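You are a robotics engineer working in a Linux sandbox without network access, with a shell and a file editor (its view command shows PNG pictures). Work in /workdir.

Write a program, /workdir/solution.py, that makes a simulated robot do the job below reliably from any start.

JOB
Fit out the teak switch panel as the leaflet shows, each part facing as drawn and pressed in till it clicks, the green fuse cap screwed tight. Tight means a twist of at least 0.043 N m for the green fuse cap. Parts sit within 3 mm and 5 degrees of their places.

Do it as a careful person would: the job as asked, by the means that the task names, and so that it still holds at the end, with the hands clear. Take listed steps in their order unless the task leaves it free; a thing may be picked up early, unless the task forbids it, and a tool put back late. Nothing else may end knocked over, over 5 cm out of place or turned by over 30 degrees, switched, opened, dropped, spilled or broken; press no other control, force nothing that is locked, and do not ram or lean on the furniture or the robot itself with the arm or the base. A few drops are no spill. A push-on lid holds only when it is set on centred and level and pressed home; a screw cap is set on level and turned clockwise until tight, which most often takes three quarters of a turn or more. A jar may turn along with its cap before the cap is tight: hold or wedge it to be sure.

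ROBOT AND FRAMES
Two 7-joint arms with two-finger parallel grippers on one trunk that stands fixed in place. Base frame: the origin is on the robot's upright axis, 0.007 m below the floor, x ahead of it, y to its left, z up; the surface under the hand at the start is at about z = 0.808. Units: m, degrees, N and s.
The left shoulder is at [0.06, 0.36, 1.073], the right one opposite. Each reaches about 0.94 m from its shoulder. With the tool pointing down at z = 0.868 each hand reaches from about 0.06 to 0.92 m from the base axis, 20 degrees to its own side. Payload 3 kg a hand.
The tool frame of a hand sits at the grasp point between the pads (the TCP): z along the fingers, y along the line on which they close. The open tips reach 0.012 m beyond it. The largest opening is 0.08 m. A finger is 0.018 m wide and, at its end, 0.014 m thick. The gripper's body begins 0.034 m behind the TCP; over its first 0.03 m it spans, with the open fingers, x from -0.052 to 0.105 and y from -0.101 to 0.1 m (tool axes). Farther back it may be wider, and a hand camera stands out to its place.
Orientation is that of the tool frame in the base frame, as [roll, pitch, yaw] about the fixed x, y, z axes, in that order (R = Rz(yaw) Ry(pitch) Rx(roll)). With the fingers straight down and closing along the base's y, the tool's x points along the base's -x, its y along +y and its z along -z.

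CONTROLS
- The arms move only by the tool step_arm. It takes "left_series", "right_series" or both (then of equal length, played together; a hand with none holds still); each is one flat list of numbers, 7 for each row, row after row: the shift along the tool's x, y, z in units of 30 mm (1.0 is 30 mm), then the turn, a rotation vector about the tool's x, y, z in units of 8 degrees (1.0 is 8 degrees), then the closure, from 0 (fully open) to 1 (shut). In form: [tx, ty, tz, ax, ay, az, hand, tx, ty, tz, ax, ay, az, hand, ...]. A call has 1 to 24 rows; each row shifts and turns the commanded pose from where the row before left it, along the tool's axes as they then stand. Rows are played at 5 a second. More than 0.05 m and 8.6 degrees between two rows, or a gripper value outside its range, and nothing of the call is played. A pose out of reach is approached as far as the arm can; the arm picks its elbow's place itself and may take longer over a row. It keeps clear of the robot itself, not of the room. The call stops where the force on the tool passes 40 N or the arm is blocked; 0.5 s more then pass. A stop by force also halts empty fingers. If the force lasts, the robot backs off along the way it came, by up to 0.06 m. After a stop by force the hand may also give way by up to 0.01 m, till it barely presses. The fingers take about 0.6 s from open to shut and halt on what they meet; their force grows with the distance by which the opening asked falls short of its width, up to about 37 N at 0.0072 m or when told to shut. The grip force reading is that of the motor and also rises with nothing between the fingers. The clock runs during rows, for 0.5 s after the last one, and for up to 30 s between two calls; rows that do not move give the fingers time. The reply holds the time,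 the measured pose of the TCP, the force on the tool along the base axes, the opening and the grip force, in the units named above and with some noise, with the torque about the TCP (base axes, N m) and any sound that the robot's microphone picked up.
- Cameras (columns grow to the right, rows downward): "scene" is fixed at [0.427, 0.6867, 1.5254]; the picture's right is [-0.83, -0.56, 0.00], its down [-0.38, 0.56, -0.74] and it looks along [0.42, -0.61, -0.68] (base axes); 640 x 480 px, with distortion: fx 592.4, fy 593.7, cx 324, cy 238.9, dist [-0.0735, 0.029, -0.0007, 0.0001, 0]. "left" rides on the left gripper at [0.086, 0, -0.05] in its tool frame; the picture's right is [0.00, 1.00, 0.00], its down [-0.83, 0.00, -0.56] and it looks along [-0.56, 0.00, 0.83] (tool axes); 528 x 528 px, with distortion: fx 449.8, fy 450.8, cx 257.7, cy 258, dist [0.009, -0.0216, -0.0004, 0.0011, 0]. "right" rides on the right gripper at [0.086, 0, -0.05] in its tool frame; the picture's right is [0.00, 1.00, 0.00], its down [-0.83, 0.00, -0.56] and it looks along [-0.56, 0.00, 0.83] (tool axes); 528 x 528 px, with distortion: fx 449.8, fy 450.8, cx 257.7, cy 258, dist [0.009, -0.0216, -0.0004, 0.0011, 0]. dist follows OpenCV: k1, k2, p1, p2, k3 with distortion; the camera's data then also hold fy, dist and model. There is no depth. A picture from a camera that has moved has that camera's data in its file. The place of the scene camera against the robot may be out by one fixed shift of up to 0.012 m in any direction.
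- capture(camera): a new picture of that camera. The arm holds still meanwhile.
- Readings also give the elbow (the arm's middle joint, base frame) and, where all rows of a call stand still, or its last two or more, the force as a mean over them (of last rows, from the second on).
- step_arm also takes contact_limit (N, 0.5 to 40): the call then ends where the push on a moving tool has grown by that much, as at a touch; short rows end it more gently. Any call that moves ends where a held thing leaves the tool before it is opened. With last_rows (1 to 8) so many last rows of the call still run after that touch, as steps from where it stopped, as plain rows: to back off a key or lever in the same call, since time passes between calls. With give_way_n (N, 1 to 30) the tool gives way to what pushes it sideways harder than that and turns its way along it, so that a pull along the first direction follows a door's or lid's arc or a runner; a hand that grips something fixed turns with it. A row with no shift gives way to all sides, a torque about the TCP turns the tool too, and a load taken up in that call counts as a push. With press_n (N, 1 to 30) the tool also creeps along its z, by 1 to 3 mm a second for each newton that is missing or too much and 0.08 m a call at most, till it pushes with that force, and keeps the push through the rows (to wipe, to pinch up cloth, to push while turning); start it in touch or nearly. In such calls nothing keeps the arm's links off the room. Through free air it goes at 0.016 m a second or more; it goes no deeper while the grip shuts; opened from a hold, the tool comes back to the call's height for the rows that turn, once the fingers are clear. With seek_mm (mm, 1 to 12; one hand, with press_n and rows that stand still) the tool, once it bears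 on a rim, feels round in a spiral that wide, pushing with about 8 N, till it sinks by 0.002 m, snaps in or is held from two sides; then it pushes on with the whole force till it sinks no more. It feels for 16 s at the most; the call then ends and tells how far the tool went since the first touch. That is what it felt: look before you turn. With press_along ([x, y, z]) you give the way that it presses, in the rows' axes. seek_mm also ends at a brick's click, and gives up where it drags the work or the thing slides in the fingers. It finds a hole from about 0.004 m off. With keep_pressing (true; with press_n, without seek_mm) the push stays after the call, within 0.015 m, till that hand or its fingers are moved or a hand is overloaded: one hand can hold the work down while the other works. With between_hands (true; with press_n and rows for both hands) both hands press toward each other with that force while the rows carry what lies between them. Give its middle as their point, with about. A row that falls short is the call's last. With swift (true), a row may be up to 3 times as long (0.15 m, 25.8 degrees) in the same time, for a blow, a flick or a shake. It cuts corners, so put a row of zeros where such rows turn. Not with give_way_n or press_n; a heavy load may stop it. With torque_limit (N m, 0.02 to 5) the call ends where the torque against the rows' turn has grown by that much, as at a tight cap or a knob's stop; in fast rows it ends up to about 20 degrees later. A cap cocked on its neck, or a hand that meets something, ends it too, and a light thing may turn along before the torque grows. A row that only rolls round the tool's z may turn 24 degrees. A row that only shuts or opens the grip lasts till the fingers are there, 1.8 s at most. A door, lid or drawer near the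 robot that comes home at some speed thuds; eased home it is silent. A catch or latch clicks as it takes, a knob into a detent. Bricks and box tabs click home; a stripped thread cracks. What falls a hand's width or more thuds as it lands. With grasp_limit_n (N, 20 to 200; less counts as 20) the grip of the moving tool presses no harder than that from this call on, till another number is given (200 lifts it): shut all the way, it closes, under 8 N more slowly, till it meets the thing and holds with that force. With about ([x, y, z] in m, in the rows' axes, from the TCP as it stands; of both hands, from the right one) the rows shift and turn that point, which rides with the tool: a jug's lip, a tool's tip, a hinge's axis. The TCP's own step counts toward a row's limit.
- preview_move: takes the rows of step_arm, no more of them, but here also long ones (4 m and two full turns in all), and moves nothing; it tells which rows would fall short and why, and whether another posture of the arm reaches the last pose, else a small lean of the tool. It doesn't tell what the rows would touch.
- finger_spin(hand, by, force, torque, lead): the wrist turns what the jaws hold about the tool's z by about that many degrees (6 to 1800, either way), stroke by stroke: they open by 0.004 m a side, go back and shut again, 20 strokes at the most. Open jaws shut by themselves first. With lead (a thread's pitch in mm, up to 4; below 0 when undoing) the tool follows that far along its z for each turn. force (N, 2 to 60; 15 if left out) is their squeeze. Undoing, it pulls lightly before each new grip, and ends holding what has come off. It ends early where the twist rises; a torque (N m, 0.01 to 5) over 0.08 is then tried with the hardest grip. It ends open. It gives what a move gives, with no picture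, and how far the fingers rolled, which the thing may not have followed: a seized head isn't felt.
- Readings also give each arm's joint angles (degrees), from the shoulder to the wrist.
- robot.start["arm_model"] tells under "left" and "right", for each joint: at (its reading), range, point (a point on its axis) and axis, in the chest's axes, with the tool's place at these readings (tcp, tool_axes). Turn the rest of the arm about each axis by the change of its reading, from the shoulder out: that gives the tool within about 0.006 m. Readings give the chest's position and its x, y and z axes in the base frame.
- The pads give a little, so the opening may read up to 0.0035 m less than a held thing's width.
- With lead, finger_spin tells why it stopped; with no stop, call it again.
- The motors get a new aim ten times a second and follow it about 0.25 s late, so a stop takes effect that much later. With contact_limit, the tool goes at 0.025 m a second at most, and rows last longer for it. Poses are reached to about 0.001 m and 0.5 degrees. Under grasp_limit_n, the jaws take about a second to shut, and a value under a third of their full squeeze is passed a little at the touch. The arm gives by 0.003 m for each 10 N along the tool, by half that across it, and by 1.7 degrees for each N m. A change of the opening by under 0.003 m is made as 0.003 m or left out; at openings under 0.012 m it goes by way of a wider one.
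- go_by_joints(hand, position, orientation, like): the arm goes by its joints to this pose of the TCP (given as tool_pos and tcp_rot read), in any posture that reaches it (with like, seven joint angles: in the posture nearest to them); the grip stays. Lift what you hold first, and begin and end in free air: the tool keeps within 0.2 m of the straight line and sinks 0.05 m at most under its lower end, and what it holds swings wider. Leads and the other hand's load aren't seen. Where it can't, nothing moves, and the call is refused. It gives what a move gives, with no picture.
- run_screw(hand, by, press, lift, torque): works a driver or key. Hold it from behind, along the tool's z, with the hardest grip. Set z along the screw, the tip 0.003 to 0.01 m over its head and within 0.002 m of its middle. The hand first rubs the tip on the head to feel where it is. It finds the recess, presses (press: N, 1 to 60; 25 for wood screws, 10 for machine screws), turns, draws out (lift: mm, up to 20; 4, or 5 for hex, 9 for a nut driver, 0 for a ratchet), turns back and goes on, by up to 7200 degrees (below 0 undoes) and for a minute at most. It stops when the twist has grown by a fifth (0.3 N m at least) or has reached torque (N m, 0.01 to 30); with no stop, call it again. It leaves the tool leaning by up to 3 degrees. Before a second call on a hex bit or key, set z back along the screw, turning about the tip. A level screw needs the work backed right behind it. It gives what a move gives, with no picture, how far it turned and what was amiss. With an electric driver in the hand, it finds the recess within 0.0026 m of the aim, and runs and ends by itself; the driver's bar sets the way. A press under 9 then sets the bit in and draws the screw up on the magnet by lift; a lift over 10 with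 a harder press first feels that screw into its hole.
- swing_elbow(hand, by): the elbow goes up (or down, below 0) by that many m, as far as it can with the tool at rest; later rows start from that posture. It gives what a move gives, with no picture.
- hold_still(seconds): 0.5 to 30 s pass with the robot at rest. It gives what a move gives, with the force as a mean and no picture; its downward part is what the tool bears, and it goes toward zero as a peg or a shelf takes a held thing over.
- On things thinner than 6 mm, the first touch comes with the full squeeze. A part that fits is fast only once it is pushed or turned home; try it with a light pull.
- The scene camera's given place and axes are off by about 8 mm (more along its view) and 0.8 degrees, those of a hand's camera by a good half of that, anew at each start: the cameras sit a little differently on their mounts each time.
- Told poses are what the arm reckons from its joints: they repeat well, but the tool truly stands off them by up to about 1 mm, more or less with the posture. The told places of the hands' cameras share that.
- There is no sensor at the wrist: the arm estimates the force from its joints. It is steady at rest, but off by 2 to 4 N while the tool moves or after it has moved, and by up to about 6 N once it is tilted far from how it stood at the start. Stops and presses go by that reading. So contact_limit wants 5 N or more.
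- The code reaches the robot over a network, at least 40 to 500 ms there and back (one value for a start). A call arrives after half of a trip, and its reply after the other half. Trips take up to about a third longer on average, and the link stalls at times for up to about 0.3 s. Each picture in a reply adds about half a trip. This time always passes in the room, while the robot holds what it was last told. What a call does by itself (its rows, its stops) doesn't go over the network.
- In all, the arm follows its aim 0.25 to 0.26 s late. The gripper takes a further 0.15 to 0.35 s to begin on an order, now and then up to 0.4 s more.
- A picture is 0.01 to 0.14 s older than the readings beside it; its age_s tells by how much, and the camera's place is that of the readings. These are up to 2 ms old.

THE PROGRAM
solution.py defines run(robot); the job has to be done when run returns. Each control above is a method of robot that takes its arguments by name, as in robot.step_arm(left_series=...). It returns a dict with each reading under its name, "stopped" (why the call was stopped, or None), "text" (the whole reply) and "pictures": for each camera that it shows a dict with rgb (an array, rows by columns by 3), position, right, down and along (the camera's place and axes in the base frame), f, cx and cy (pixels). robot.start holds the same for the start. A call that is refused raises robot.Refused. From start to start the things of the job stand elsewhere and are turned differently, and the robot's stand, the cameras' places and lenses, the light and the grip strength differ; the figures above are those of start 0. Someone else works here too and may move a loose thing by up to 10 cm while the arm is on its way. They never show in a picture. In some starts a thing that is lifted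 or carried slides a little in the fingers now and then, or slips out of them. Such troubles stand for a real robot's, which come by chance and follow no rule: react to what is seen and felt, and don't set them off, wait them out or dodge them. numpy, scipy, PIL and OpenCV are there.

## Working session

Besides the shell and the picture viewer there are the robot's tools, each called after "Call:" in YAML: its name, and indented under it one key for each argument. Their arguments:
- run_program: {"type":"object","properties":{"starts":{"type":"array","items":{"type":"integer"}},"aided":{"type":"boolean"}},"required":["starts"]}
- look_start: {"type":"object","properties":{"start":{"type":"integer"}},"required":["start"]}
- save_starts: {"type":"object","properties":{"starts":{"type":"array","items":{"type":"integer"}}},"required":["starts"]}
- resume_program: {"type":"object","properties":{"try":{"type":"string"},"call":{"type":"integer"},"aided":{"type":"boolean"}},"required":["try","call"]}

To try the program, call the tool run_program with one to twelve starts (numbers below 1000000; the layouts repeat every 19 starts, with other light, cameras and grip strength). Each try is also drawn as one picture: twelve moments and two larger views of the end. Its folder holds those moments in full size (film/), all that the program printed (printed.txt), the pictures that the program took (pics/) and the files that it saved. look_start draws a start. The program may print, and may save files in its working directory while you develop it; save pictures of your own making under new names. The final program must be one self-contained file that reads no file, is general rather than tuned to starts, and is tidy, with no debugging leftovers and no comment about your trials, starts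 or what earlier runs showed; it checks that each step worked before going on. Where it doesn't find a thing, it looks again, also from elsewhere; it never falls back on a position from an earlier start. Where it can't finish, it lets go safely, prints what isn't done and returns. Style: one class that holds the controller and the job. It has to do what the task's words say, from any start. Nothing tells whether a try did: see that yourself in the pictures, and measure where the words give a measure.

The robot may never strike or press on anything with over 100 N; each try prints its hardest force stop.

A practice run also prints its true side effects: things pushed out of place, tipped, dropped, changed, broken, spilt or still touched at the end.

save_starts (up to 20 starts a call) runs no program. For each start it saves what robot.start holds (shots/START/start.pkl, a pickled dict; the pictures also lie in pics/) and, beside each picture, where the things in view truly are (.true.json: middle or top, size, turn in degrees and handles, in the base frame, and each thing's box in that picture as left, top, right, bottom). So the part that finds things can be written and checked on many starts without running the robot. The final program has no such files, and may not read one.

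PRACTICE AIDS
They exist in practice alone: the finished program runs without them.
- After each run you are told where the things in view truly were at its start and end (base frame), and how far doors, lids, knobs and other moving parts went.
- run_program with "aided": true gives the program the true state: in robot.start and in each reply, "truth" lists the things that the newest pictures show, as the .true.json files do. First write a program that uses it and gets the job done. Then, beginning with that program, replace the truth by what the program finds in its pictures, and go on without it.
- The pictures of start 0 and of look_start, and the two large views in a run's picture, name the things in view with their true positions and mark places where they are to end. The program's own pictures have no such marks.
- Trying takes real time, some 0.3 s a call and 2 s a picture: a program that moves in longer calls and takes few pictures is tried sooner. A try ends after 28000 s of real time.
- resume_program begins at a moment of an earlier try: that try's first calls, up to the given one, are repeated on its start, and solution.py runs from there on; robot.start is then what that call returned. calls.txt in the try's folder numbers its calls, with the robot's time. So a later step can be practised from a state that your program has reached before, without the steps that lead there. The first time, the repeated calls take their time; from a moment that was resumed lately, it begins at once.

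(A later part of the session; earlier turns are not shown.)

```bash
cd /workdir && wc src/*.py && cat build.py && cat devtail.py && cat ed.py
```

```text
   86   265  1960 src/a_geometry.py
  225  1340 10455 src/b_shapes.py
  188  1262  9241 src/c_vision.py
  206  1364 10602 src/c_vision2.py
  226  1586 11185 src/d_arm.py
  204  1200 10737 src/e_control.py
  263  1769 15399 src/f_looking.py
   95   700  5695 src/g_planning.py
  291  1748 15073 src/h_job.py
 1784 11234 90347 total
"""build.py [final | RUN SEAT [experiment.py]]"""
import glob,sys
s=''.join(open(f).read() for f in sorted(glob.glob('/workdir/src/*.py')))
a=sys.argv[1:]
if a!=['final']:
    s+=open('/workdir/devtail.py').read()
    s+='RESUME = %r\n'%(open(glob.glob(f'/workdir/runs/{a[0]}/**/s{int(a[1]):02d}.pkl',recursive=True)[0],'rb').read() if len(a)>1 else None)
    if len(a) in (1,3): s+=open(a[-1]).read()
    if len(a)>1:
        import pickle; print('resume at call',pickle.load(open(glob.glob(f'/workdir/runs/{a[0]}/**/s{int(a[1]):02d}.pkl',recursive=True)[0],'rb'))['call'])
compile(s,'solution.py','exec'); open('/workdir/solution.py','w').write(s)


# ---------------------------------------------------------------- development only
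import re, pickle, time, traceback, os
np.set_printoptions(precision=1, suppress=True, linewidth=200)
_L = open('log.txt', 'w'); _S = Record(calls=0, depth=0, pics=0)
def log(*a):
    print(' ' * _S.depth + ' '.join(str(x) for x in a), file=_L, flush=True)
def _tl(T): return '%.0f%s' % (between(T[:3, 2], -UP), 'v' if T[2, 0] < -.1 else '')
def _mm(J, T): return (apply(inverse(J.table), T[:3, 3]) / MM).round(1)
class _Robot:
    def __init__(s, r): s.r = r; s.start = s.last = r.start; s.Refused = r.Refused
    def __getattr__(s, k):
        def f(**kw):
            _S.calls += 1
            try: r = getattr(s.r, k)(**kw)
            except s.Refused as e: log('#%d' % _S.calls, k, 'REFUSED', str(e)[:150]); raise
            h = 'left' if 'left_series' in kw or kw.get('hand') == 'left' else 'right'
            if r.get('truth'): _S.truth = r['truth']
            if k == 'preview_move' and 'short' in r['text']: log('#%d' % _S.calls, r['text'][:30], '...', r['text'][-150:])
            if k in ('swing_elbow', 'go_by_joints'): log('#%d' % _S.calls, k, h[0], np.round(s.last[h + '_joint angles']), np.round(r[h + '_joint angles']), 'moved %.1f' % (np.linalg.norm(np.subtract(r[h + '_tool_pos'], s.last[h + '_tool_pos'])) / MM), r['stopped'] or '')
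            if 'left_force' in r: s.last = r
            if k not in ('capture', 'preview_move', 'swing_elbow', 'go_by_joints'):
                extra = [l for l in r['text'].split('\n') if l and not l.startswith(('left', 'right', 'chest', 'clock', 'stops so'))]
                opt = {a: b for a, b in kw.items() if 'series' not in a and a != 'press_along'}
                F = np.array(r[h + '_force'])
                if opt or r['stopped'] or np.linalg.norm(F) > 7 or any('heard' in l for l in extra):
                    log('#%d' % _S.calls, k if k != 'step_arm' else '', h[0], 'CL' if list(opt) == ['contact_limit'] else opt or '', np.array(r[h + '_tool_pos']) / MM, 'F', F, 'op %.1f' % (r[h + '_opening'] / MM), re.sub(r'stopped in row (\d+) \(\w+ hand\): the force on the tool changed by as much.*got', r'TOUCH\1', ' '.join(extra))[:400])
            return r
        return f
def _overlay(view, things, name):
    im = cv2.resize((255 * (np.clip(view.rgb[..., ::-1], 0, 255) / 255) ** .8).astype(np.uint8), None, fx=1.5, fy=1.5, interpolation=cv2.INTER_CUBIC)
    for form, pose, others in things:
        for a in (visible_edges(form, pose, view, others)[2] + .5) * 1.5 - .5:
            cv2.circle(im, tuple((a * 16).round().astype(int)), 10, (255, 0, 255), -1, cv2.LINE_AA, 4)
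    cv2.imwrite('o%04d_%s.jpg' % (_S.calls, name), im[::-1, ::-1])
def _wrap(name, before=None, after=None):
    inner = getattr(PanelFitter, name)
    def outer(J, *a, **k):
        memo = before(J, *a) if before else None
        _S.depth += 1
        try:
            r = inner(J, *a, **k)
        except RuntimeError as e:
            _S.depth -= 1
            if not hasattr(e, 'told'): e.told = 1; log('!!', name, '#%d' % _S.calls, e, *(['\n joints', J.reply['left_joint angles'], J.reply['right_joint angles']] if 'arm' in str(e) else [])); print('!!', name, '#%d' % _S.calls, str(e)[:70])
            raise
        _S.depth -= 1
        if after: after(J, r, memo, *a)
        return r
    setattr(PanelFitter, name, outer)
_fit = fit
def fit(*a, **k):
    _S.fit = _fit(*a, **k); return _S.fit
def _state(J):
    slim = lambda p: {k: v for k, v in vars(p).items() if k not in ('views', 'form')}
    return dict(panel=J.panel and J.panel.pose, table=J.table, loose=[slim(p) for p in J.loose], fitted=[slim(p) for p in J.fitted],
                arms=[dict(vars(a), held=a.held and slim(a.held)) for a in J.arms])
def _restore(J, st):
    fat = lambda d: Record(**d, form=SHAPES[d['name']])
    J.loose = [fat(d) for d in st['loose']]; J.fitted = [fat(d) for d in st['fitted']]
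    J.arms = [Record(**dict(a, held=a['held'] and fat(a['held']))) for a in st['arms']]
    J.set_room(st['table'] @ shift(z=PANEL_HEIGHT) if 'table' in st else st['panel']); J.panel.pose = st['panel']; J.map_out()
def _looked(J, v, m, arm):
    d = {k: x for k, x in vars(v).items() if k not in ('rgb', 'tones', 'fingers')}
    pickle.dump(dict(view=d, opening=J.reply[arm.name + '_opening'], hand=arm.name, state=_state(J), jpg=cv2.imencode('.jpg', v.rgb.round().astype(np.uint8), [1, 97])[1], truth=getattr(_S, 'truth', None)), open('v%04d.pkl' % _S.calls, 'wb'))
_wrap('look', None, _looked)
def _fill(J, seat):
    log('== seat', len(J.fitted), seat.name, '#%d' % _S.calls, 'cpu %.0f' % time.process_time())
    pickle.dump(dict(_state(J), call=_S.calls), open('s%02d.pkl' % len(J.fitted), 'wb'))
_wrap('fill', _fill)
_wrap('survey', lambda J: [(p.name, p.pose) for p in J.loose], lambda J, r, m, *a: log('survey: missing', dict(J.amiss()), '; '.join('%s %.0f,%.0f,%.0f up%.1f r%.2f' % (p.name[:8], *_mm(J, p.pose), p.pose[2, 2], rating(p)) for p in J.loose if rating(p) < 1.55 or m and not any(n == p.name and distance(q, p.pose) < .004 for n, q in m)), '#%d cpu %.0f' % (_S.calls, time.process_time())))
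_wrap('pick', lambda J, p: log('pick', '#%d' % _S.calls, p.arm.name, p.part.name, _mm(J, p.part.pose), 'cost %.1f w %.0f/%.0f' % (p.cost, p.width / MM, opening_for(p.pick, apply(p.part.pose, p.part.form.corners)) / MM), _tl(p.pick), '>', _tl(p.place @ p.grasp), 'final' if p.final else _mm(J, p.place), 'tcp', p.grasp[:3, 3] / MM))
def _rev(J, r, m, view, part):
    log('review', '#%d' % _S.calls, part.name, departure(part.pose, m, shift(*m[:3, 3])), 'sup %.2f col %.2f' % (_S.fit.support, getattr(_S.fit, 'colour', 9)))
    _overlay(view, [(part.form, part.pose, J.things(part))], 'review')
_wrap('review', lambda J, v, p: p.pose, _rev)
def _hold(J, r, m, arm, view, *a):
    p = arm.held
    log('hold' if r else 'SLID', '#%d' % _S.calls, departure(inverse(p.grasp), inverse(m), np.eye(4)), 'sup %.2f' % p.support, 'op %.1f' % (J.reply[arm.name + '_opening'] / MM))
    _overlay(view, [(p.form, p.pose, [])], 'hold')
_wrap('check_hold', lambda J, arm, *a: arm.held.grasp, _hold)
def _sight(J, r, m, view, host, *c):
    log('sight', getattr(host, 'name', 'panel'), departure(r, host.pose, host.pose).round(2).tolist(), 'sup %.2f n %d' % (_S.fit.support, _S.fit.seen))
    _overlay(view, [(host.form, r, J.things(host) + [(p.form, p.pose) for p in c])] + [(p.form, p.pose, []) for p in c], 'sight')
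_wrap('sight', None, _sight)
def _seated(J, r, m, view, part, place, *a):
    log('seated', '#%d' % _S.calls, departure(r.pose, place, place), 'sup %.2f col %.2f' % (r.support, r.colour))
    _overlay(view, [(part.form, part.pose, J.things(part))], 'seated')
_wrap('check_seated', None, _seated)
_wrap('steer', None, lambda J, r, m, arm, goal, *a: log('steer', '#%d' % _S.calls, goal[:3, 3] / MM, departure(J.tool(arm), goal, shift(*goal[:3, 3])).round(2).tolist()))
_wrap('put_down', lambda J, arm, place: log('put', '#%d' % _S.calls, _mm(J, place), 'up %.1f' % place[2, 2], _tl(place @ arm.held.grasp)))
_wrap('insert', lambda J, arm, place, *a: log('insert', '#%d' % _S.calls, _tl(place @ arm.held.grasp)), lambda J, r, *a: r or log('MISS'))
_wrap('press', lambda J, *a: log('press', '#%d' % _S.calls))
for _n in ('carry', 'bring', 'free_hands', 'screw', 'set_aside', 'withdraw'): _wrap(_n)
_print = print
def print(*a, **k):
    if not str(a[0]).startswith('Trouble'): _print(*a, **k)
def run(robot):
    robot = _Robot(robot)
    if RESUME:
        st = pickle.loads(RESUME); _S.calls = st['call']
        PanelFitter.new_arm = lambda *a: None
        J = PanelFitter(robot); _restore(J, st)
    else:
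        J = PanelFitter(robot)
    try:
        (globals().get('experiment') or PanelFitter.work)(J)
    except RuntimeError as e:
        print('ended:', str(e)[:50])
    except Exception:
        print(traceback.format_exc()[-700:])
    pickle.dump(dict(_state(J), call=_S.calls), open('s99.pkl', 'wb'))
    print('fitted', len(J.fitted), 'calls', _S.calls, 'cpu %.0f' % time.process_time())
def sub(f,a,b):
    f='/workdir/'+f; s=open(f).read(); assert s.count(a)==1,(f,a,s.count(a)); open(f,'w').write(s.replace(a,b))
def redef(f,name,text):
    """replace a def (top level or method) by text"""
    import re
    f='/workdir/'+f; s=open(f).read()
    m=re.search(r'^( *)def %s\(.*?(?=\n+^(?:\1)?\S|\n*\Z)'%name,s,re.S|re.M); assert m,(f,name)
    open(f,'w').write(s[:m.start()]+text.strip('\n')+s[m.end():])
```

```bash
cd /workdir && cat src/a_geometry.py src/b_shapes.py src/c_vision.py
```

```text
"""Fits out the teak switch panel as its leaflet shows."""
import functools
import itertools
from collections import Counter
from types import SimpleNamespace as Record

import cv2
import numpy as np
from scipy.ndimage import maximum_filter
from scipy.optimize import least_squares, linear_sum_assignment
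from scipy.spatial import ConvexHull
from scipy.spatial.transform import Rotation

MM = 0.001
UNITS = np.r_[np.full(3, MM), np.full(3, np.radians(1))]


# Rigid motions, as 4 x 4 matrices.

def shift(x=0.0, y=0.0, z=0.0):
    T = np.eye(4)
    T[:3, 3] = x, y, z
    return T


def turn(axis, degrees):
    i, j = {"x": (1, 2), "y": (2, 0), "z": (0, 1)}[axis]
    c, s = np.cos(np.radians(degrees)), np.sin(np.radians(degrees))
    T = np.eye(4)
    T[i, i], T[i, j], T[j, i], T[j, j] = c, -s, s, c
    return T


def rigid(R, p):
    T = shift(*p)
    T[:3, :3] = R
    return T


def nudge(v):
    """The motion given by a shift v[:3] and a rotation vector v[3:]."""
    return rigid(cv2.Rodrigues(np.array(v[3:], float))[0], v[:3])


def inverse(T):
    return rigid(T[:3, :3].T, -T[:3, :3].T @ T[:3, 3])


def apply(T, points):
    return np.asarray(points) @ T[:3, :3].T + T[:3, 3]


def apply_each(poses, points):
    return points @ poses[:, :3, :3].transpose(0, 2, 1) + poses[:, None, :3, 3]


def rotvec(R):
    return Rotation.from_matrix(R).as_rotvec()


def angle(A, B):
    cosine = (np.sum(A[:3, :3] * B[:3, :3]) - 1) / 2
    return np.degrees(np.arccos(np.clip(cosine, -1, 1)))


def distance(A, B):
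    return np.linalg.norm(A[:3, 3] - B[:3, 3])


def heading(v):
    return np.degrees(np.arctan2(v[1], v[0]))


def unit(v):
    return v / (np.linalg.norm(v, axis=-1, keepdims=True) + 1e-12)


def across(v, axis):
    """The direction of what is left of v at right angles to an axis."""
    return unit(v - (v * axis).sum(-1, keepdims=True) * axis)


def between(a, b):
    return np.degrees(np.arccos(np.clip((a * b).sum(-1), -1, 1)))


# Shapes, drawn in millimetres. A part's z points out of the panel and its x to the far side;
# its origin lies on the face that bears on the seat.

def rectangle(length, width, x=0.0, y=0.0):
    return np.array([[-1, -1], [1, -1], [1, 1], [-1, 1]]) * [length / 2, width / 2] + [x, y]


def circle(diameter, x=0.0, y=0.0):
    a = np.radians(spread(0, 360, 15 if diameter > 10 else 30))
    return np.c_[np.cos(a), np.sin(a)] * diameter / 2 + [x, y]


def lifted(outline, z):
    """An outline at a height, which may be a function of x."""
    return np.c_[outline, z(outline[:, 0]) if callable(z) else np.full(len(outline), z)] * MM


def prism(paint, outline, bottom, top):
    low, high = lifted(outline, bottom), lifted(outline, top)
    sides = [np.array([low[i - 1], low[i], high[i], high[i - 1]]) for i in range(len(low))]
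    return Record(paint=paint, faces=[high, low[::-1]] + sides)


def decal(paint, outline, z):
    return Record(paint=paint, faces=[lifted(outline, z)])


def plane_of(face):
    normal = unit(np.cross(face[1] - face[0], face[2] - face[1]) / MM ** 2)
    return np.r_[normal, -normal @ face[0]]


def depth(planes, points):
    """How far points lie outside a convex solid; below zero inside."""
    return (points @ planes[:, :3].T + planes[:, 3]).max(-1)


def border_of(face):
    outward = unit(np.cross(np.roll(face, -1, 0) - face, plane_of(face)[:3]))
    return np.c_[outward, -(outward * face).sum(1)]


def spread(low, high, step):
    count = max(1, round((high - low) / step))
    return low + (np.arange(count) + 0.5) * (high - low) / count


def dots_on(face, step):
    u = unit(face[1] - face[0])
    axes = np.array([u, np.cross(plane_of(face)[:3], u)])
    flat = (face - face[0]) @ axes.T
    ranges = [spread(low, high, step) for low, high in zip(flat.min(0), flat.max(0))]
    dots = np.array(list(itertools.product(*ranges))) @ axes + face[0]
    return dots[depth(border_of(face), dots) < 0]


def shape(*pieces, step=1.5):
    """Convex pieces and decals, sampled along their edges and over their faces."""
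    solids = [p for p in pieces if len(p.faces) > 1]
    hulls = [np.array([plane_of(face) for face in p.faces]) for p in solids]
    edges, dots = [], []
    for number, piece in enumerate(pieces):
        sides = {}
        for face in piece.faces:
            normal = plane_of(face)[:3]
            for a, b in zip(face, np.roll(face, -1, 0)):
                sides.setdefault(frozenset((tuple(a), tuple(b))), [a, b]).append(normal)
            on_face = dots_on(face, step * MM * (2.5 if len(piece.faces) > 1 else 1))
            for (cover,) in (p.faces for p in pieces[number + 1:] if len(p.faces) == 1):
                apart = np.abs(depth(plane_of(cover)[None], on_face)) > 0.3 * MM
                on_face = on_face[apart | (depth(border_of(cover), on_face) > MM)]
            dots += [np.r_[dot, normal, number] for dot in on_face]
        for a, b, *normals in sides.values():
            for t in spread(0, 1, step * MM / np.linalg.norm(b - a)):
                edges.append(np.r_[a + t * (b - a), unit(b - a), normals[0], normals[-1], number])
    edges, dots = np.array(edges), np.array(dots)
    for hull in hulls:
        edges = edges[depth(hull, edges[:, :3]) > -0.05 * MM]
        dots = dots[depth(hull, dots[:, :3] + 0.1 * MM * dots[:, 3:6]) > 0]
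    corners = np.vstack([face for p in solids for face in p.faces[:2]])
    paints = np.array([list(PAINTS).index(p.paint) for p in pieces])
    low, high = corners.min(0), corners.max(0)
    return Record(
        hulls=hulls, corners=corners, low=low, high=high, middle=(low + high) / 2,
        radius=np.linalg.norm(high - low) / 2,
        edge=edges[:, :3], edge_way=edges[:, 3:6], edge_faces=edges[:, 6:12].reshape(-1, 2, 3),
        edge_paint=paints[edges[:, 12].astype(int)],
        dot=dots[:, :3], dot_normal=dots[:, 3:6], dot_paint=paints[dots[:, 6].astype(int)],
        dot_area=(2.5 * step) ** 2)


def module(paint, width, *details):
    return shape(prism("body", rectangle(38, width - 4), -22, 0),
                 prism(paint, rectangle(45, width), 0, 11), *details)


def rocker(x):
    return 12.7 + x * 1.5 / 19


def dial_dot(number):
    a = np.radians(100 - 50 * number)
    return decal("hole", circle(1.6 + 0.6 * number, 18 * np.cos(a), 18 * np.sin(a)), 11)


# Lightness, redness and blueness of an upward face, as logarithms against the cream of the table
# cloth, and then the spread of each.
PAINTS = {
    "white": (0.21, -0.04, 0.045, 0.11, 0.025, 0.04),
    "silver": (0.0, -0.05, 0.07, 0.11, 0.025, 0.04),
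    "grey": (-0.22, -0.05, 0.065, 0.13, 0.025, 0.045),
    "body": (-0.62, -0.05, 0.07, 0.16, 0.025, 0.05),
    "black": (-1.05, -0.035, 0.035, 0.19, 0.035, 0.07),
    "steel": (-0.5, -0.03, -0.02, 0.3, 0.04, 0.06),
    "hole": (-1.3, 0.0, -0.03, 0.7, 0.1, 0.12),
    "bore": (-2.2, 0.0, -0.03, 0.25, 0.1, 0.12),
    "red": (-0.7, 0.95, -0.12, 0.22, 0.2, 0.1),
    "orange": (-0.55, 0.55, -0.8, 0.25, 0.15, 0.35),
    "yellow": (-0.45, 0.14, -1.15, 0.25, 0.04, 0.3),
    "green": (-0.83, -0.63, -0.48, 0.2, 0.17, 0.16),
    "sky": (-0.35, -0.43, 0.3, 0.15, 0.08, 0.06),
    "blue": (-0.55, -0.4, 0.52, 0.17, 0.12, 0.09),
    "beech": (-0.42, 0.18, -0.38, 0.22, 0.04, 0.09),
    "teak": (-0.9, 0.25, -0.25, 0.3, 0.08, 0.12),
}
PAINT_TONES = np.array(list(PAINTS.values()))
SIDE_SHADE = np.array([-0.6, 0.07, -0.1, 0.13, 0.05, 0.04])
HAND_SHADOW = np.array([-1.0, 0.08, -0.3])

SHAPES = {
    "pilot lamp": module("white", 22, prism("orange", rectangle(28, 14), 11, 13)),
    "fuse holder": module("black", 22, decal("hole", circle(6), 11)),
    "switch": module("white", 22, prism("white", rectangle(38, 19), 10, rocker),
                     decal("red", rectangle(5, 14, 14.5), rocker)),
    "blank": module("grey", 22),
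    "bell push": module("blue", 22, prism("white", circle(15), 11, 14)),
    "regulator": module("silver", 45, prism("steel", circle(5), 11, 20), *map(dial_dot, range(5))),
    "main switch": module("red", 45, prism("red", rectangle(38, 42), 10, rocker),
                          decal("white", rectangle(5, 36.5, 14.5), rocker)),
    "socket": module("white", 45, decal("hole", circle(6.5, 12), 11),
                     decal("hole", circle(5, -5.5, 9.5), 11),
                     decal("hole", circle(5, -5.5, -9.5), 11)),
    "cover frame": shape(*(prism("sky", rectangle(6.8, 208, x), 0, 9.8) for x in (-26.6, 26.6)),
                         *(prism("sky", rectangle(46.4, 11.5, 0, y), 0, 9.8) for y in (-98.25, 98.25)),
                         step=3),
    "socket guard": shape(prism("yellow", rectangle(22, 32), 0, 2),
                          prism("yellow", rectangle(11.2, 21.2), 2, 15.2),
                          *(prism("yellow", circle(4.2, 0, y), -8, 0) for y in (-9.5, 9.5)), step=1),
    "knob": shape(prism("black", circle(26.3), 0.3, 15.7), decal("bore", circle(6)[::-1], 0.3), step=1),
    "fuse cap": shape(prism("green", circle(18.2), 0.2, 15.8), prism("steel", circle(5), -7.6, 0.2),
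                      step=0.8),
    "block": shape(prism("beech", rectangle(90, 40, 25), -13.7, 0), decal("hole", circle(7.3), 0),
                   decal("hole", circle(6, 40.5), 0), decal("hole", circle(6, 59.5), 0), step=2),
}
TURNS_ALIKE = {name: 2 for name in SHAPES} | {"knob": 24, "fuse cap": 24} | dict.fromkeys(
    ("switch", "regulator", "main switch", "socket", "block"), 1)

# The leaflet: the two rows from left to right, the far row first.
ROWS = {42.5: ["pilot lamp", "fuse holder", "switch", "switch", "switch", "switch", "regulator"],
        -42.5: ["main switch", "blank", "switch", "socket", "switch", "bell push"]}
WIDE = ("regulator", "main switch", "socket")
NARROW = ("pilot lamp", "fuse holder", "switch", "blank", "bell push")
ROUND = ("knob", "fuse cap")
PITCH = 23
PANEL_HEIGHT = 45.7 * MM


def slots():
    """Each module's name and the middle and width of its slot, in the leaflet's order."""
    for x, names in ROWS.items():
        y = 4 * PITCH
        for name in names:
            width = PITCH * (2 if name in WIDE else 1)
            yield name, x, y - width / 2, width - 4
            y -= width


def seats():
    """Where each part goes on the panel, in the leaflet's order.

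    A part meets the rim when it is entry over its seat, and may be let go from loose on.
    """
    places = {}
    for name, x, y, _ in slots():
        places[name] = shift(x * MM, y * MM)
        yield Record(name=name, place=places[name], entry=22 * MM, loose=14 * MM, host=None)
    for x in ROWS:
        yield Record(name="cover frame", place=shift(x * MM), entry=11 * MM, loose=2 * MM, host=None)
    for name, under, x, entry in (("socket guard", "socket", -5.5, 8), ("knob", "regulator", 0, 9),
                                  ("fuse cap", "fuse holder", 0, 8)):
        yield Record(name=name, place=places[under] @ shift(x * MM, 0, 11 * MM), entry=entry * MM, loose=MM,
                     host=under)


BLOCK_HOLES = {"fuse cap": shift(), "socket guard": shift(50 * MM) @ turn("z", 90)}
PANEL = shape(prism("teak", rectangle(185, 250), -45.7, -0.6),
              decal("yellow", rectangle(10, 60, -83), -0.4),
              *(decal("body", rectangle(56, 204, x), 0) for x in ROWS),
              *(decal("hole", rectangle(38.8, width, x, y), 0) for _, x, y, width in slots()), step=3)
LEAFLET = shape(prism("white", rectangle(297, 420, 148.5), -1, 0), step=30)
LEAFLET_PLACE = shift(0.132, 0, 0.005) @ turn("y", -70)
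TABLE_MIDDLE, TABLE_HALF = np.array([0.0637, 0]), np.array([0.21, 0.4])



@functools.cache
def rests(name):
    """The poses in which a part can rest on a level top, the upright one first."""
    form = SHAPES[name]
    planes = ConvexHull(form.corners - form.dot.mean(0)).equations
    downs, heights = planes[:, :3], -planes[:, 3]
    stable = downs[depth(planes, downs * heights[:, None]) < 1e-8]
    poses = []
    for down in stable[np.argsort(stable[:, 2])]:
        if all((pose @ alike)[2, :3] @ down > -0.99 for pose in poses for alike in symmetries(name)):
            pose = turn("y", 180 - np.degrees(np.arccos(down[2]))) @ turn("z", -heading(down.round(6)))
            x, y, _ = apply(pose, form.middle)
            poses.append(shift(-x, -y, -apply(pose, form.corners)[:, 2].min()) @ pose)
    return poses[:1] if name in ("block", "cover frame") else poses


def symmetries(name):
    return np.array([turn("z", a) for a in range(0, 360, 360 // TURNS_ALIKE[name])])


# Pictures.

PATCH = 10
ASKEW = (4, 4, 4, 10, 10, 10)


def camera_pose(picture):
    u, _, v = np.linalg.svd(np.transpose([picture["right"], picture["down"], picture["along"]]))
    return rigid(u @ v, picture["position"])


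def project(view, points):
    """The pixels of points, and whether they fall inside the picture."""
    p = (points - view.pose[:3, 3]) @ view.pose[:3, :3]
    z = np.maximum(p[..., 2], 0.01)
    x, y = np.clip(p[..., 0] / z, -1, 1), np.clip(p[..., 1] / z, -1, 1)
    k1, k2, p1, p2, k3 = view.dist
    r = x * x + y * y
    gain = 1 + r * (k1 + r * (k2 + r * k3))
    u = view.fx * (x * gain + 2 * p1 * x * y + p2 * (r + 2 * x * x)) + view.cx
    v = view.fy * (y * gain + 2 * p2 * x * y + p1 * (r + 2 * y * y)) + view.cy
    rows, columns = view.rgb.shape[:2]
    inside = (z > 0.01) & (u > 2) & (u < columns - 3) & (v > 2) & (v < rows - 3)
    return np.stack([u, v], -1), inside


def sample(image, pixels):
    grid = pixels.reshape(-1, pixels.shape[-2], 2).astype(np.float32)
    values = cv2.remap(image, grid, None, cv2.INTER_LINEAR, borderMode=cv2.BORDER_REPLICATE)
    return values.reshape(pixels.shape[:-1] + image.shape[2:])


def hidden(points, eye, things):
    """Which points are covered, as seen from the eye, by any of the (shape, pose) pairs."""
    covered = np.zeros(len(points), bool)
    for form, pose in things:
        back = inverse(pose)
        p, e = apply(back, points), apply(back, eye)
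        off = np.linalg.norm(np.cross(form.middle - e, unit(p - e)), axis=1)
        near = np.flatnonzero(off < form.radius)
        for planes in form.hulls if len(near) else ():
            start = p[near] @ planes[:, :3].T + planes[:, 3] + 0.25 * MM
            slope = (e - p[near]) @ planes[:, :3].T + 1e-12
            t = -start / slope
            covered[near] |= np.where(slope < 0, t, 0).max(1) < np.where(slope > 0, t, 1).min(1)
    return covered


def visible_edges(form, pose, view, others):
    """Edge points in sight: their colours, places and pixels, and the picture normals that point off the piece."""
    eye = view.pose[:3, 3]
    sight = unit(apply(inverse(pose), eye) - form.edge)
    facing = np.einsum("nfk,nk->nf", form.edge_faces, sight) > 0
    fold = np.einsum("nk,nk->n", form.edge_faces[:, 0], form.edge_faces[:, 1])
    rounded = (fold > 0.8) & (fold < 0.999)
    points = apply(pose, form.edge)
    pixels, inside = project(view, points)
    index = np.flatnonzero(inside & facing.any(1) & ~(rounded & facing.all(1)))
    index = index[~hidden(points[index], eye, [(form, pose), *view.fingers, *others])]
    ahead = points[index] + 0.2 * MM * form.edge_way[index] @ pose[:3, :3].T
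    way = unit(project(view, ahead)[0] - pixels[index]) * np.where(facing[index, :1], 1, -1)
    faces = form.edge_faces[index, 1 - facing[index, 0]] @ pose[:3, :3].T
    return shaded(form.edge_paint[index], faces), points[index], pixels[index], way @ [[0, 1], [-1, 0]]


def edge_candidates(view, pixels, normals, reach, paints):
    """Offsets and strengths of the colour steps along each normal."""
    offsets = np.arange(-reach - 3, reach + 4.0)
    line = pixels[:, None] + offsets[:, None] * normals[:, None]
    along = np.c_[normals[:, 1], -normals[:, 0]][:, None]
    colours = sum(sample(view.rgb, line + k * along) for k in (-1.5, 0, 1.5)) / 3
    change = colours[:, 2:] - colours[:, :-2]
    change = np.linalg.norm(change - 0.4 * change.mean(-1, keepdims=True), axis=-1)
    before, here, after = change[:, 1:-3], change[:, 2:-2], change[:, 3:-1]
    peak = (here > before) & (here >= after)
    fine = 0.5 * (after - before) / np.where(peak, 2 * here - before - after + 1e-6, np.inf)
    contrast = here / (colours[:, 3:-3].mean(-1) + 40)
    strength = peak * contrast ** 2 / (contrast ** 2 + 0.07 ** 2)
    if view.tones is not None:
        inner = evidence(sample(view.tones, line[:, :-6]), paints[:, None], 1.7, view.close)
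        strength *= 0.62 + 0.38 * inner
    return offsets[3:-3] + fine, strength


def fit(form, pose, views, freedom, others=(), axes=None, reaches=(4, 1.5), expected=None):
    """Pulls a shape's edges onto the pictures' edges.

    freedom holds how far the shape may lie from where it is expected, in mm along and in degrees
    about the given axes. The result tells the pose, the share of edge points that found an edge,
    how many were in sight, and how sharply each of the six directions was measured.
    """
    prior = np.diag(1 / np.maximum(freedom, 1e-3) ** 2)
    axes = shift(*apply(pose, form.middle)) if axes is None else axes
    expected = pose if expected is None else expected
    result = Record(pose=pose, support=0.0, seen=0, sharpness=np.zeros((6, 6)))
    for reach in reaches:
        gone = departure(pose, expected, axes)
        lines = []
        for view in views:
            paints, points, pixels, normals = visible_edges(form, pose, view, others)
            if len(points) < 8:
                continue
            moves = [np.broadcast_to(a, points.shape) for a in axes[:3, :3].T]
            moves += [np.cross(a, points - axes[:3, 3]) for a in axes[:3, :3].T]
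            moved = project(view, points + np.array(moves) * UNITS[:, None, None] / 10)[0]
            slopes = 10 * ((moved - pixels) * normals).sum(-1).T
            scale = MM * view.fx / np.linalg.norm(points.mean(0) - view.pose[:3, 3])
            span, blur = max(reach * scale, 2.5), max(0.27 * scale, 0.8)
            found = edge_candidates(view, pixels, normals, int(span + 2), paints)
            lines.append((slopes, span, blur, *found))
        if not lines:
            break
        step = np.zeros(6)
        for share in np.linspace(1, 0, 8):
            sharpness, pull, support = np.zeros((6, 6)), np.zeros(6), []
            for slopes, span, blur, offsets, strength in lines:
                width = blur * (span / 2 / blur) ** share
                nearness = np.exp(-0.5 * ((offsets - (slopes @ step)[:, None]) / width) ** 2)
                weight = strength * nearness
                support.append(weight.max(1))
                weight /= (weight.sum(1, keepdims=True) + 0.25) * 6 * width ** 2
                sharpness += slopes.T @ (slopes * weight.sum(1)[:, None])
                pull += slopes.T @ (weight * offsets).sum(1)
            step = np.linalg.solve(sharpness + prior, pull - prior @ gone)
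        pose = axes @ nudge(step * UNITS) @ inverse(axes) @ pose
        support = np.concatenate(support)
        result = Record(pose=pose, support=support.mean(), seen=len(support), sharpness=sharpness)
    return result


def ground_grid(frame, x_range, y_range, step):
    """Points that cover a rectangle of a frame's xy plane."""
    x, y = np.meshgrid(np.arange(*x_range, step), np.arange(*y_range, step), indexing="ij")
    return apply(frame, np.stack([x, y, 0 * x], -1))


def stamp(points, weights, step):
    """A correlation kernel that holds weights at the given xy offsets."""
    cells = np.round(points[:, :2] / step).astype(int)
    half = np.abs(cells).max(0)
    kernel = np.zeros(2 * half + 1, np.float32)
    np.add.at(kernel, tuple((cells + half).T), weights)
    return kernel


def spot_panel(view, heights, yaws):
    """Searches a picture for two grey rims set in teak, and fits the panel there."""
    up = PANEL.dot_normal[:, 2] > 0.9
    teak, rim = (up & (PANEL.dot_paint == list(PAINTS).index(p)) for p in ("teak", "body"))
    weights = teak / teak.sum() - rim / rim.sum()
    redness = np.clip(np.log((view.rgb[..., 0] + 8) / (view.rgb[..., 1] + 8)), 0, 0.4) - 0.2
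    guesses = []
    for z in heights:
        grid = ground_grid(shift(z=z), (0.35, 1.1), (-0.5, 0.5), 3 * MM)
        pixels, inside = project(view, grid)
        plan = cv2.blur(sample(redness, pixels) * inside, (2, 2))
        for yaw in yaws:
            kernel = stamp(apply(turn("z", yaw), PANEL.dot), weights, 3 * MM)
            score = cv2.filter2D(plan, -1, kernel, borderType=cv2.BORDER_CONSTANT)
            best = np.unravel_index(score.argmax(), score.shape)
            guesses.append((score[best], shift(*grid[best]) @ turn("z", yaw)))
    guesses.sort(key=lambda guess: -guess[0])
    fits = [fit(PANEL, pose, [view], [15, 15, 15, 1.5, 1.5, 4], axes=pose, reaches=(6, 4, 2, 1.2))
            for _, pose in guesses[:4]]
    return max(fits, key=lambda found: found.support)


def departure(pose, expected, axes):
    """How far a pose lies from the expected one, in mm along and degrees about the axes."""
    gone = inverse(axes) @ pose @ inverse(expected) @ axes
    return np.r_[gone[:3, 3], rotvec(gone[:3, :3])] / UNITS


def adjust_mount(mount, told, panel, sightings):
    """The camera mount and panel pose on which the sightings of the panel agree best."""
    def poses(v):
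        return mount @ nudge(v[:6] * UNITS), panel @ nudge(v[6:] * UNITS)

    def misfit(v):
        camera, pose = poses(v)
        rows = [departure(camera, told, told) / [5, 5, 5, 0.5, 0.5, 0.5], np.degrees(pose[2, :2]) / 0.03]
        for tool, seen, weight in sightings:
            rows.append(weight @ departure(tool @ camera @ seen, pose, pose))
        return np.concatenate(rows)

    return poses(least_squares(misfit, np.zeros(12), loss="soft_l1", f_scale=2, diff_step=1e-4).x)
```

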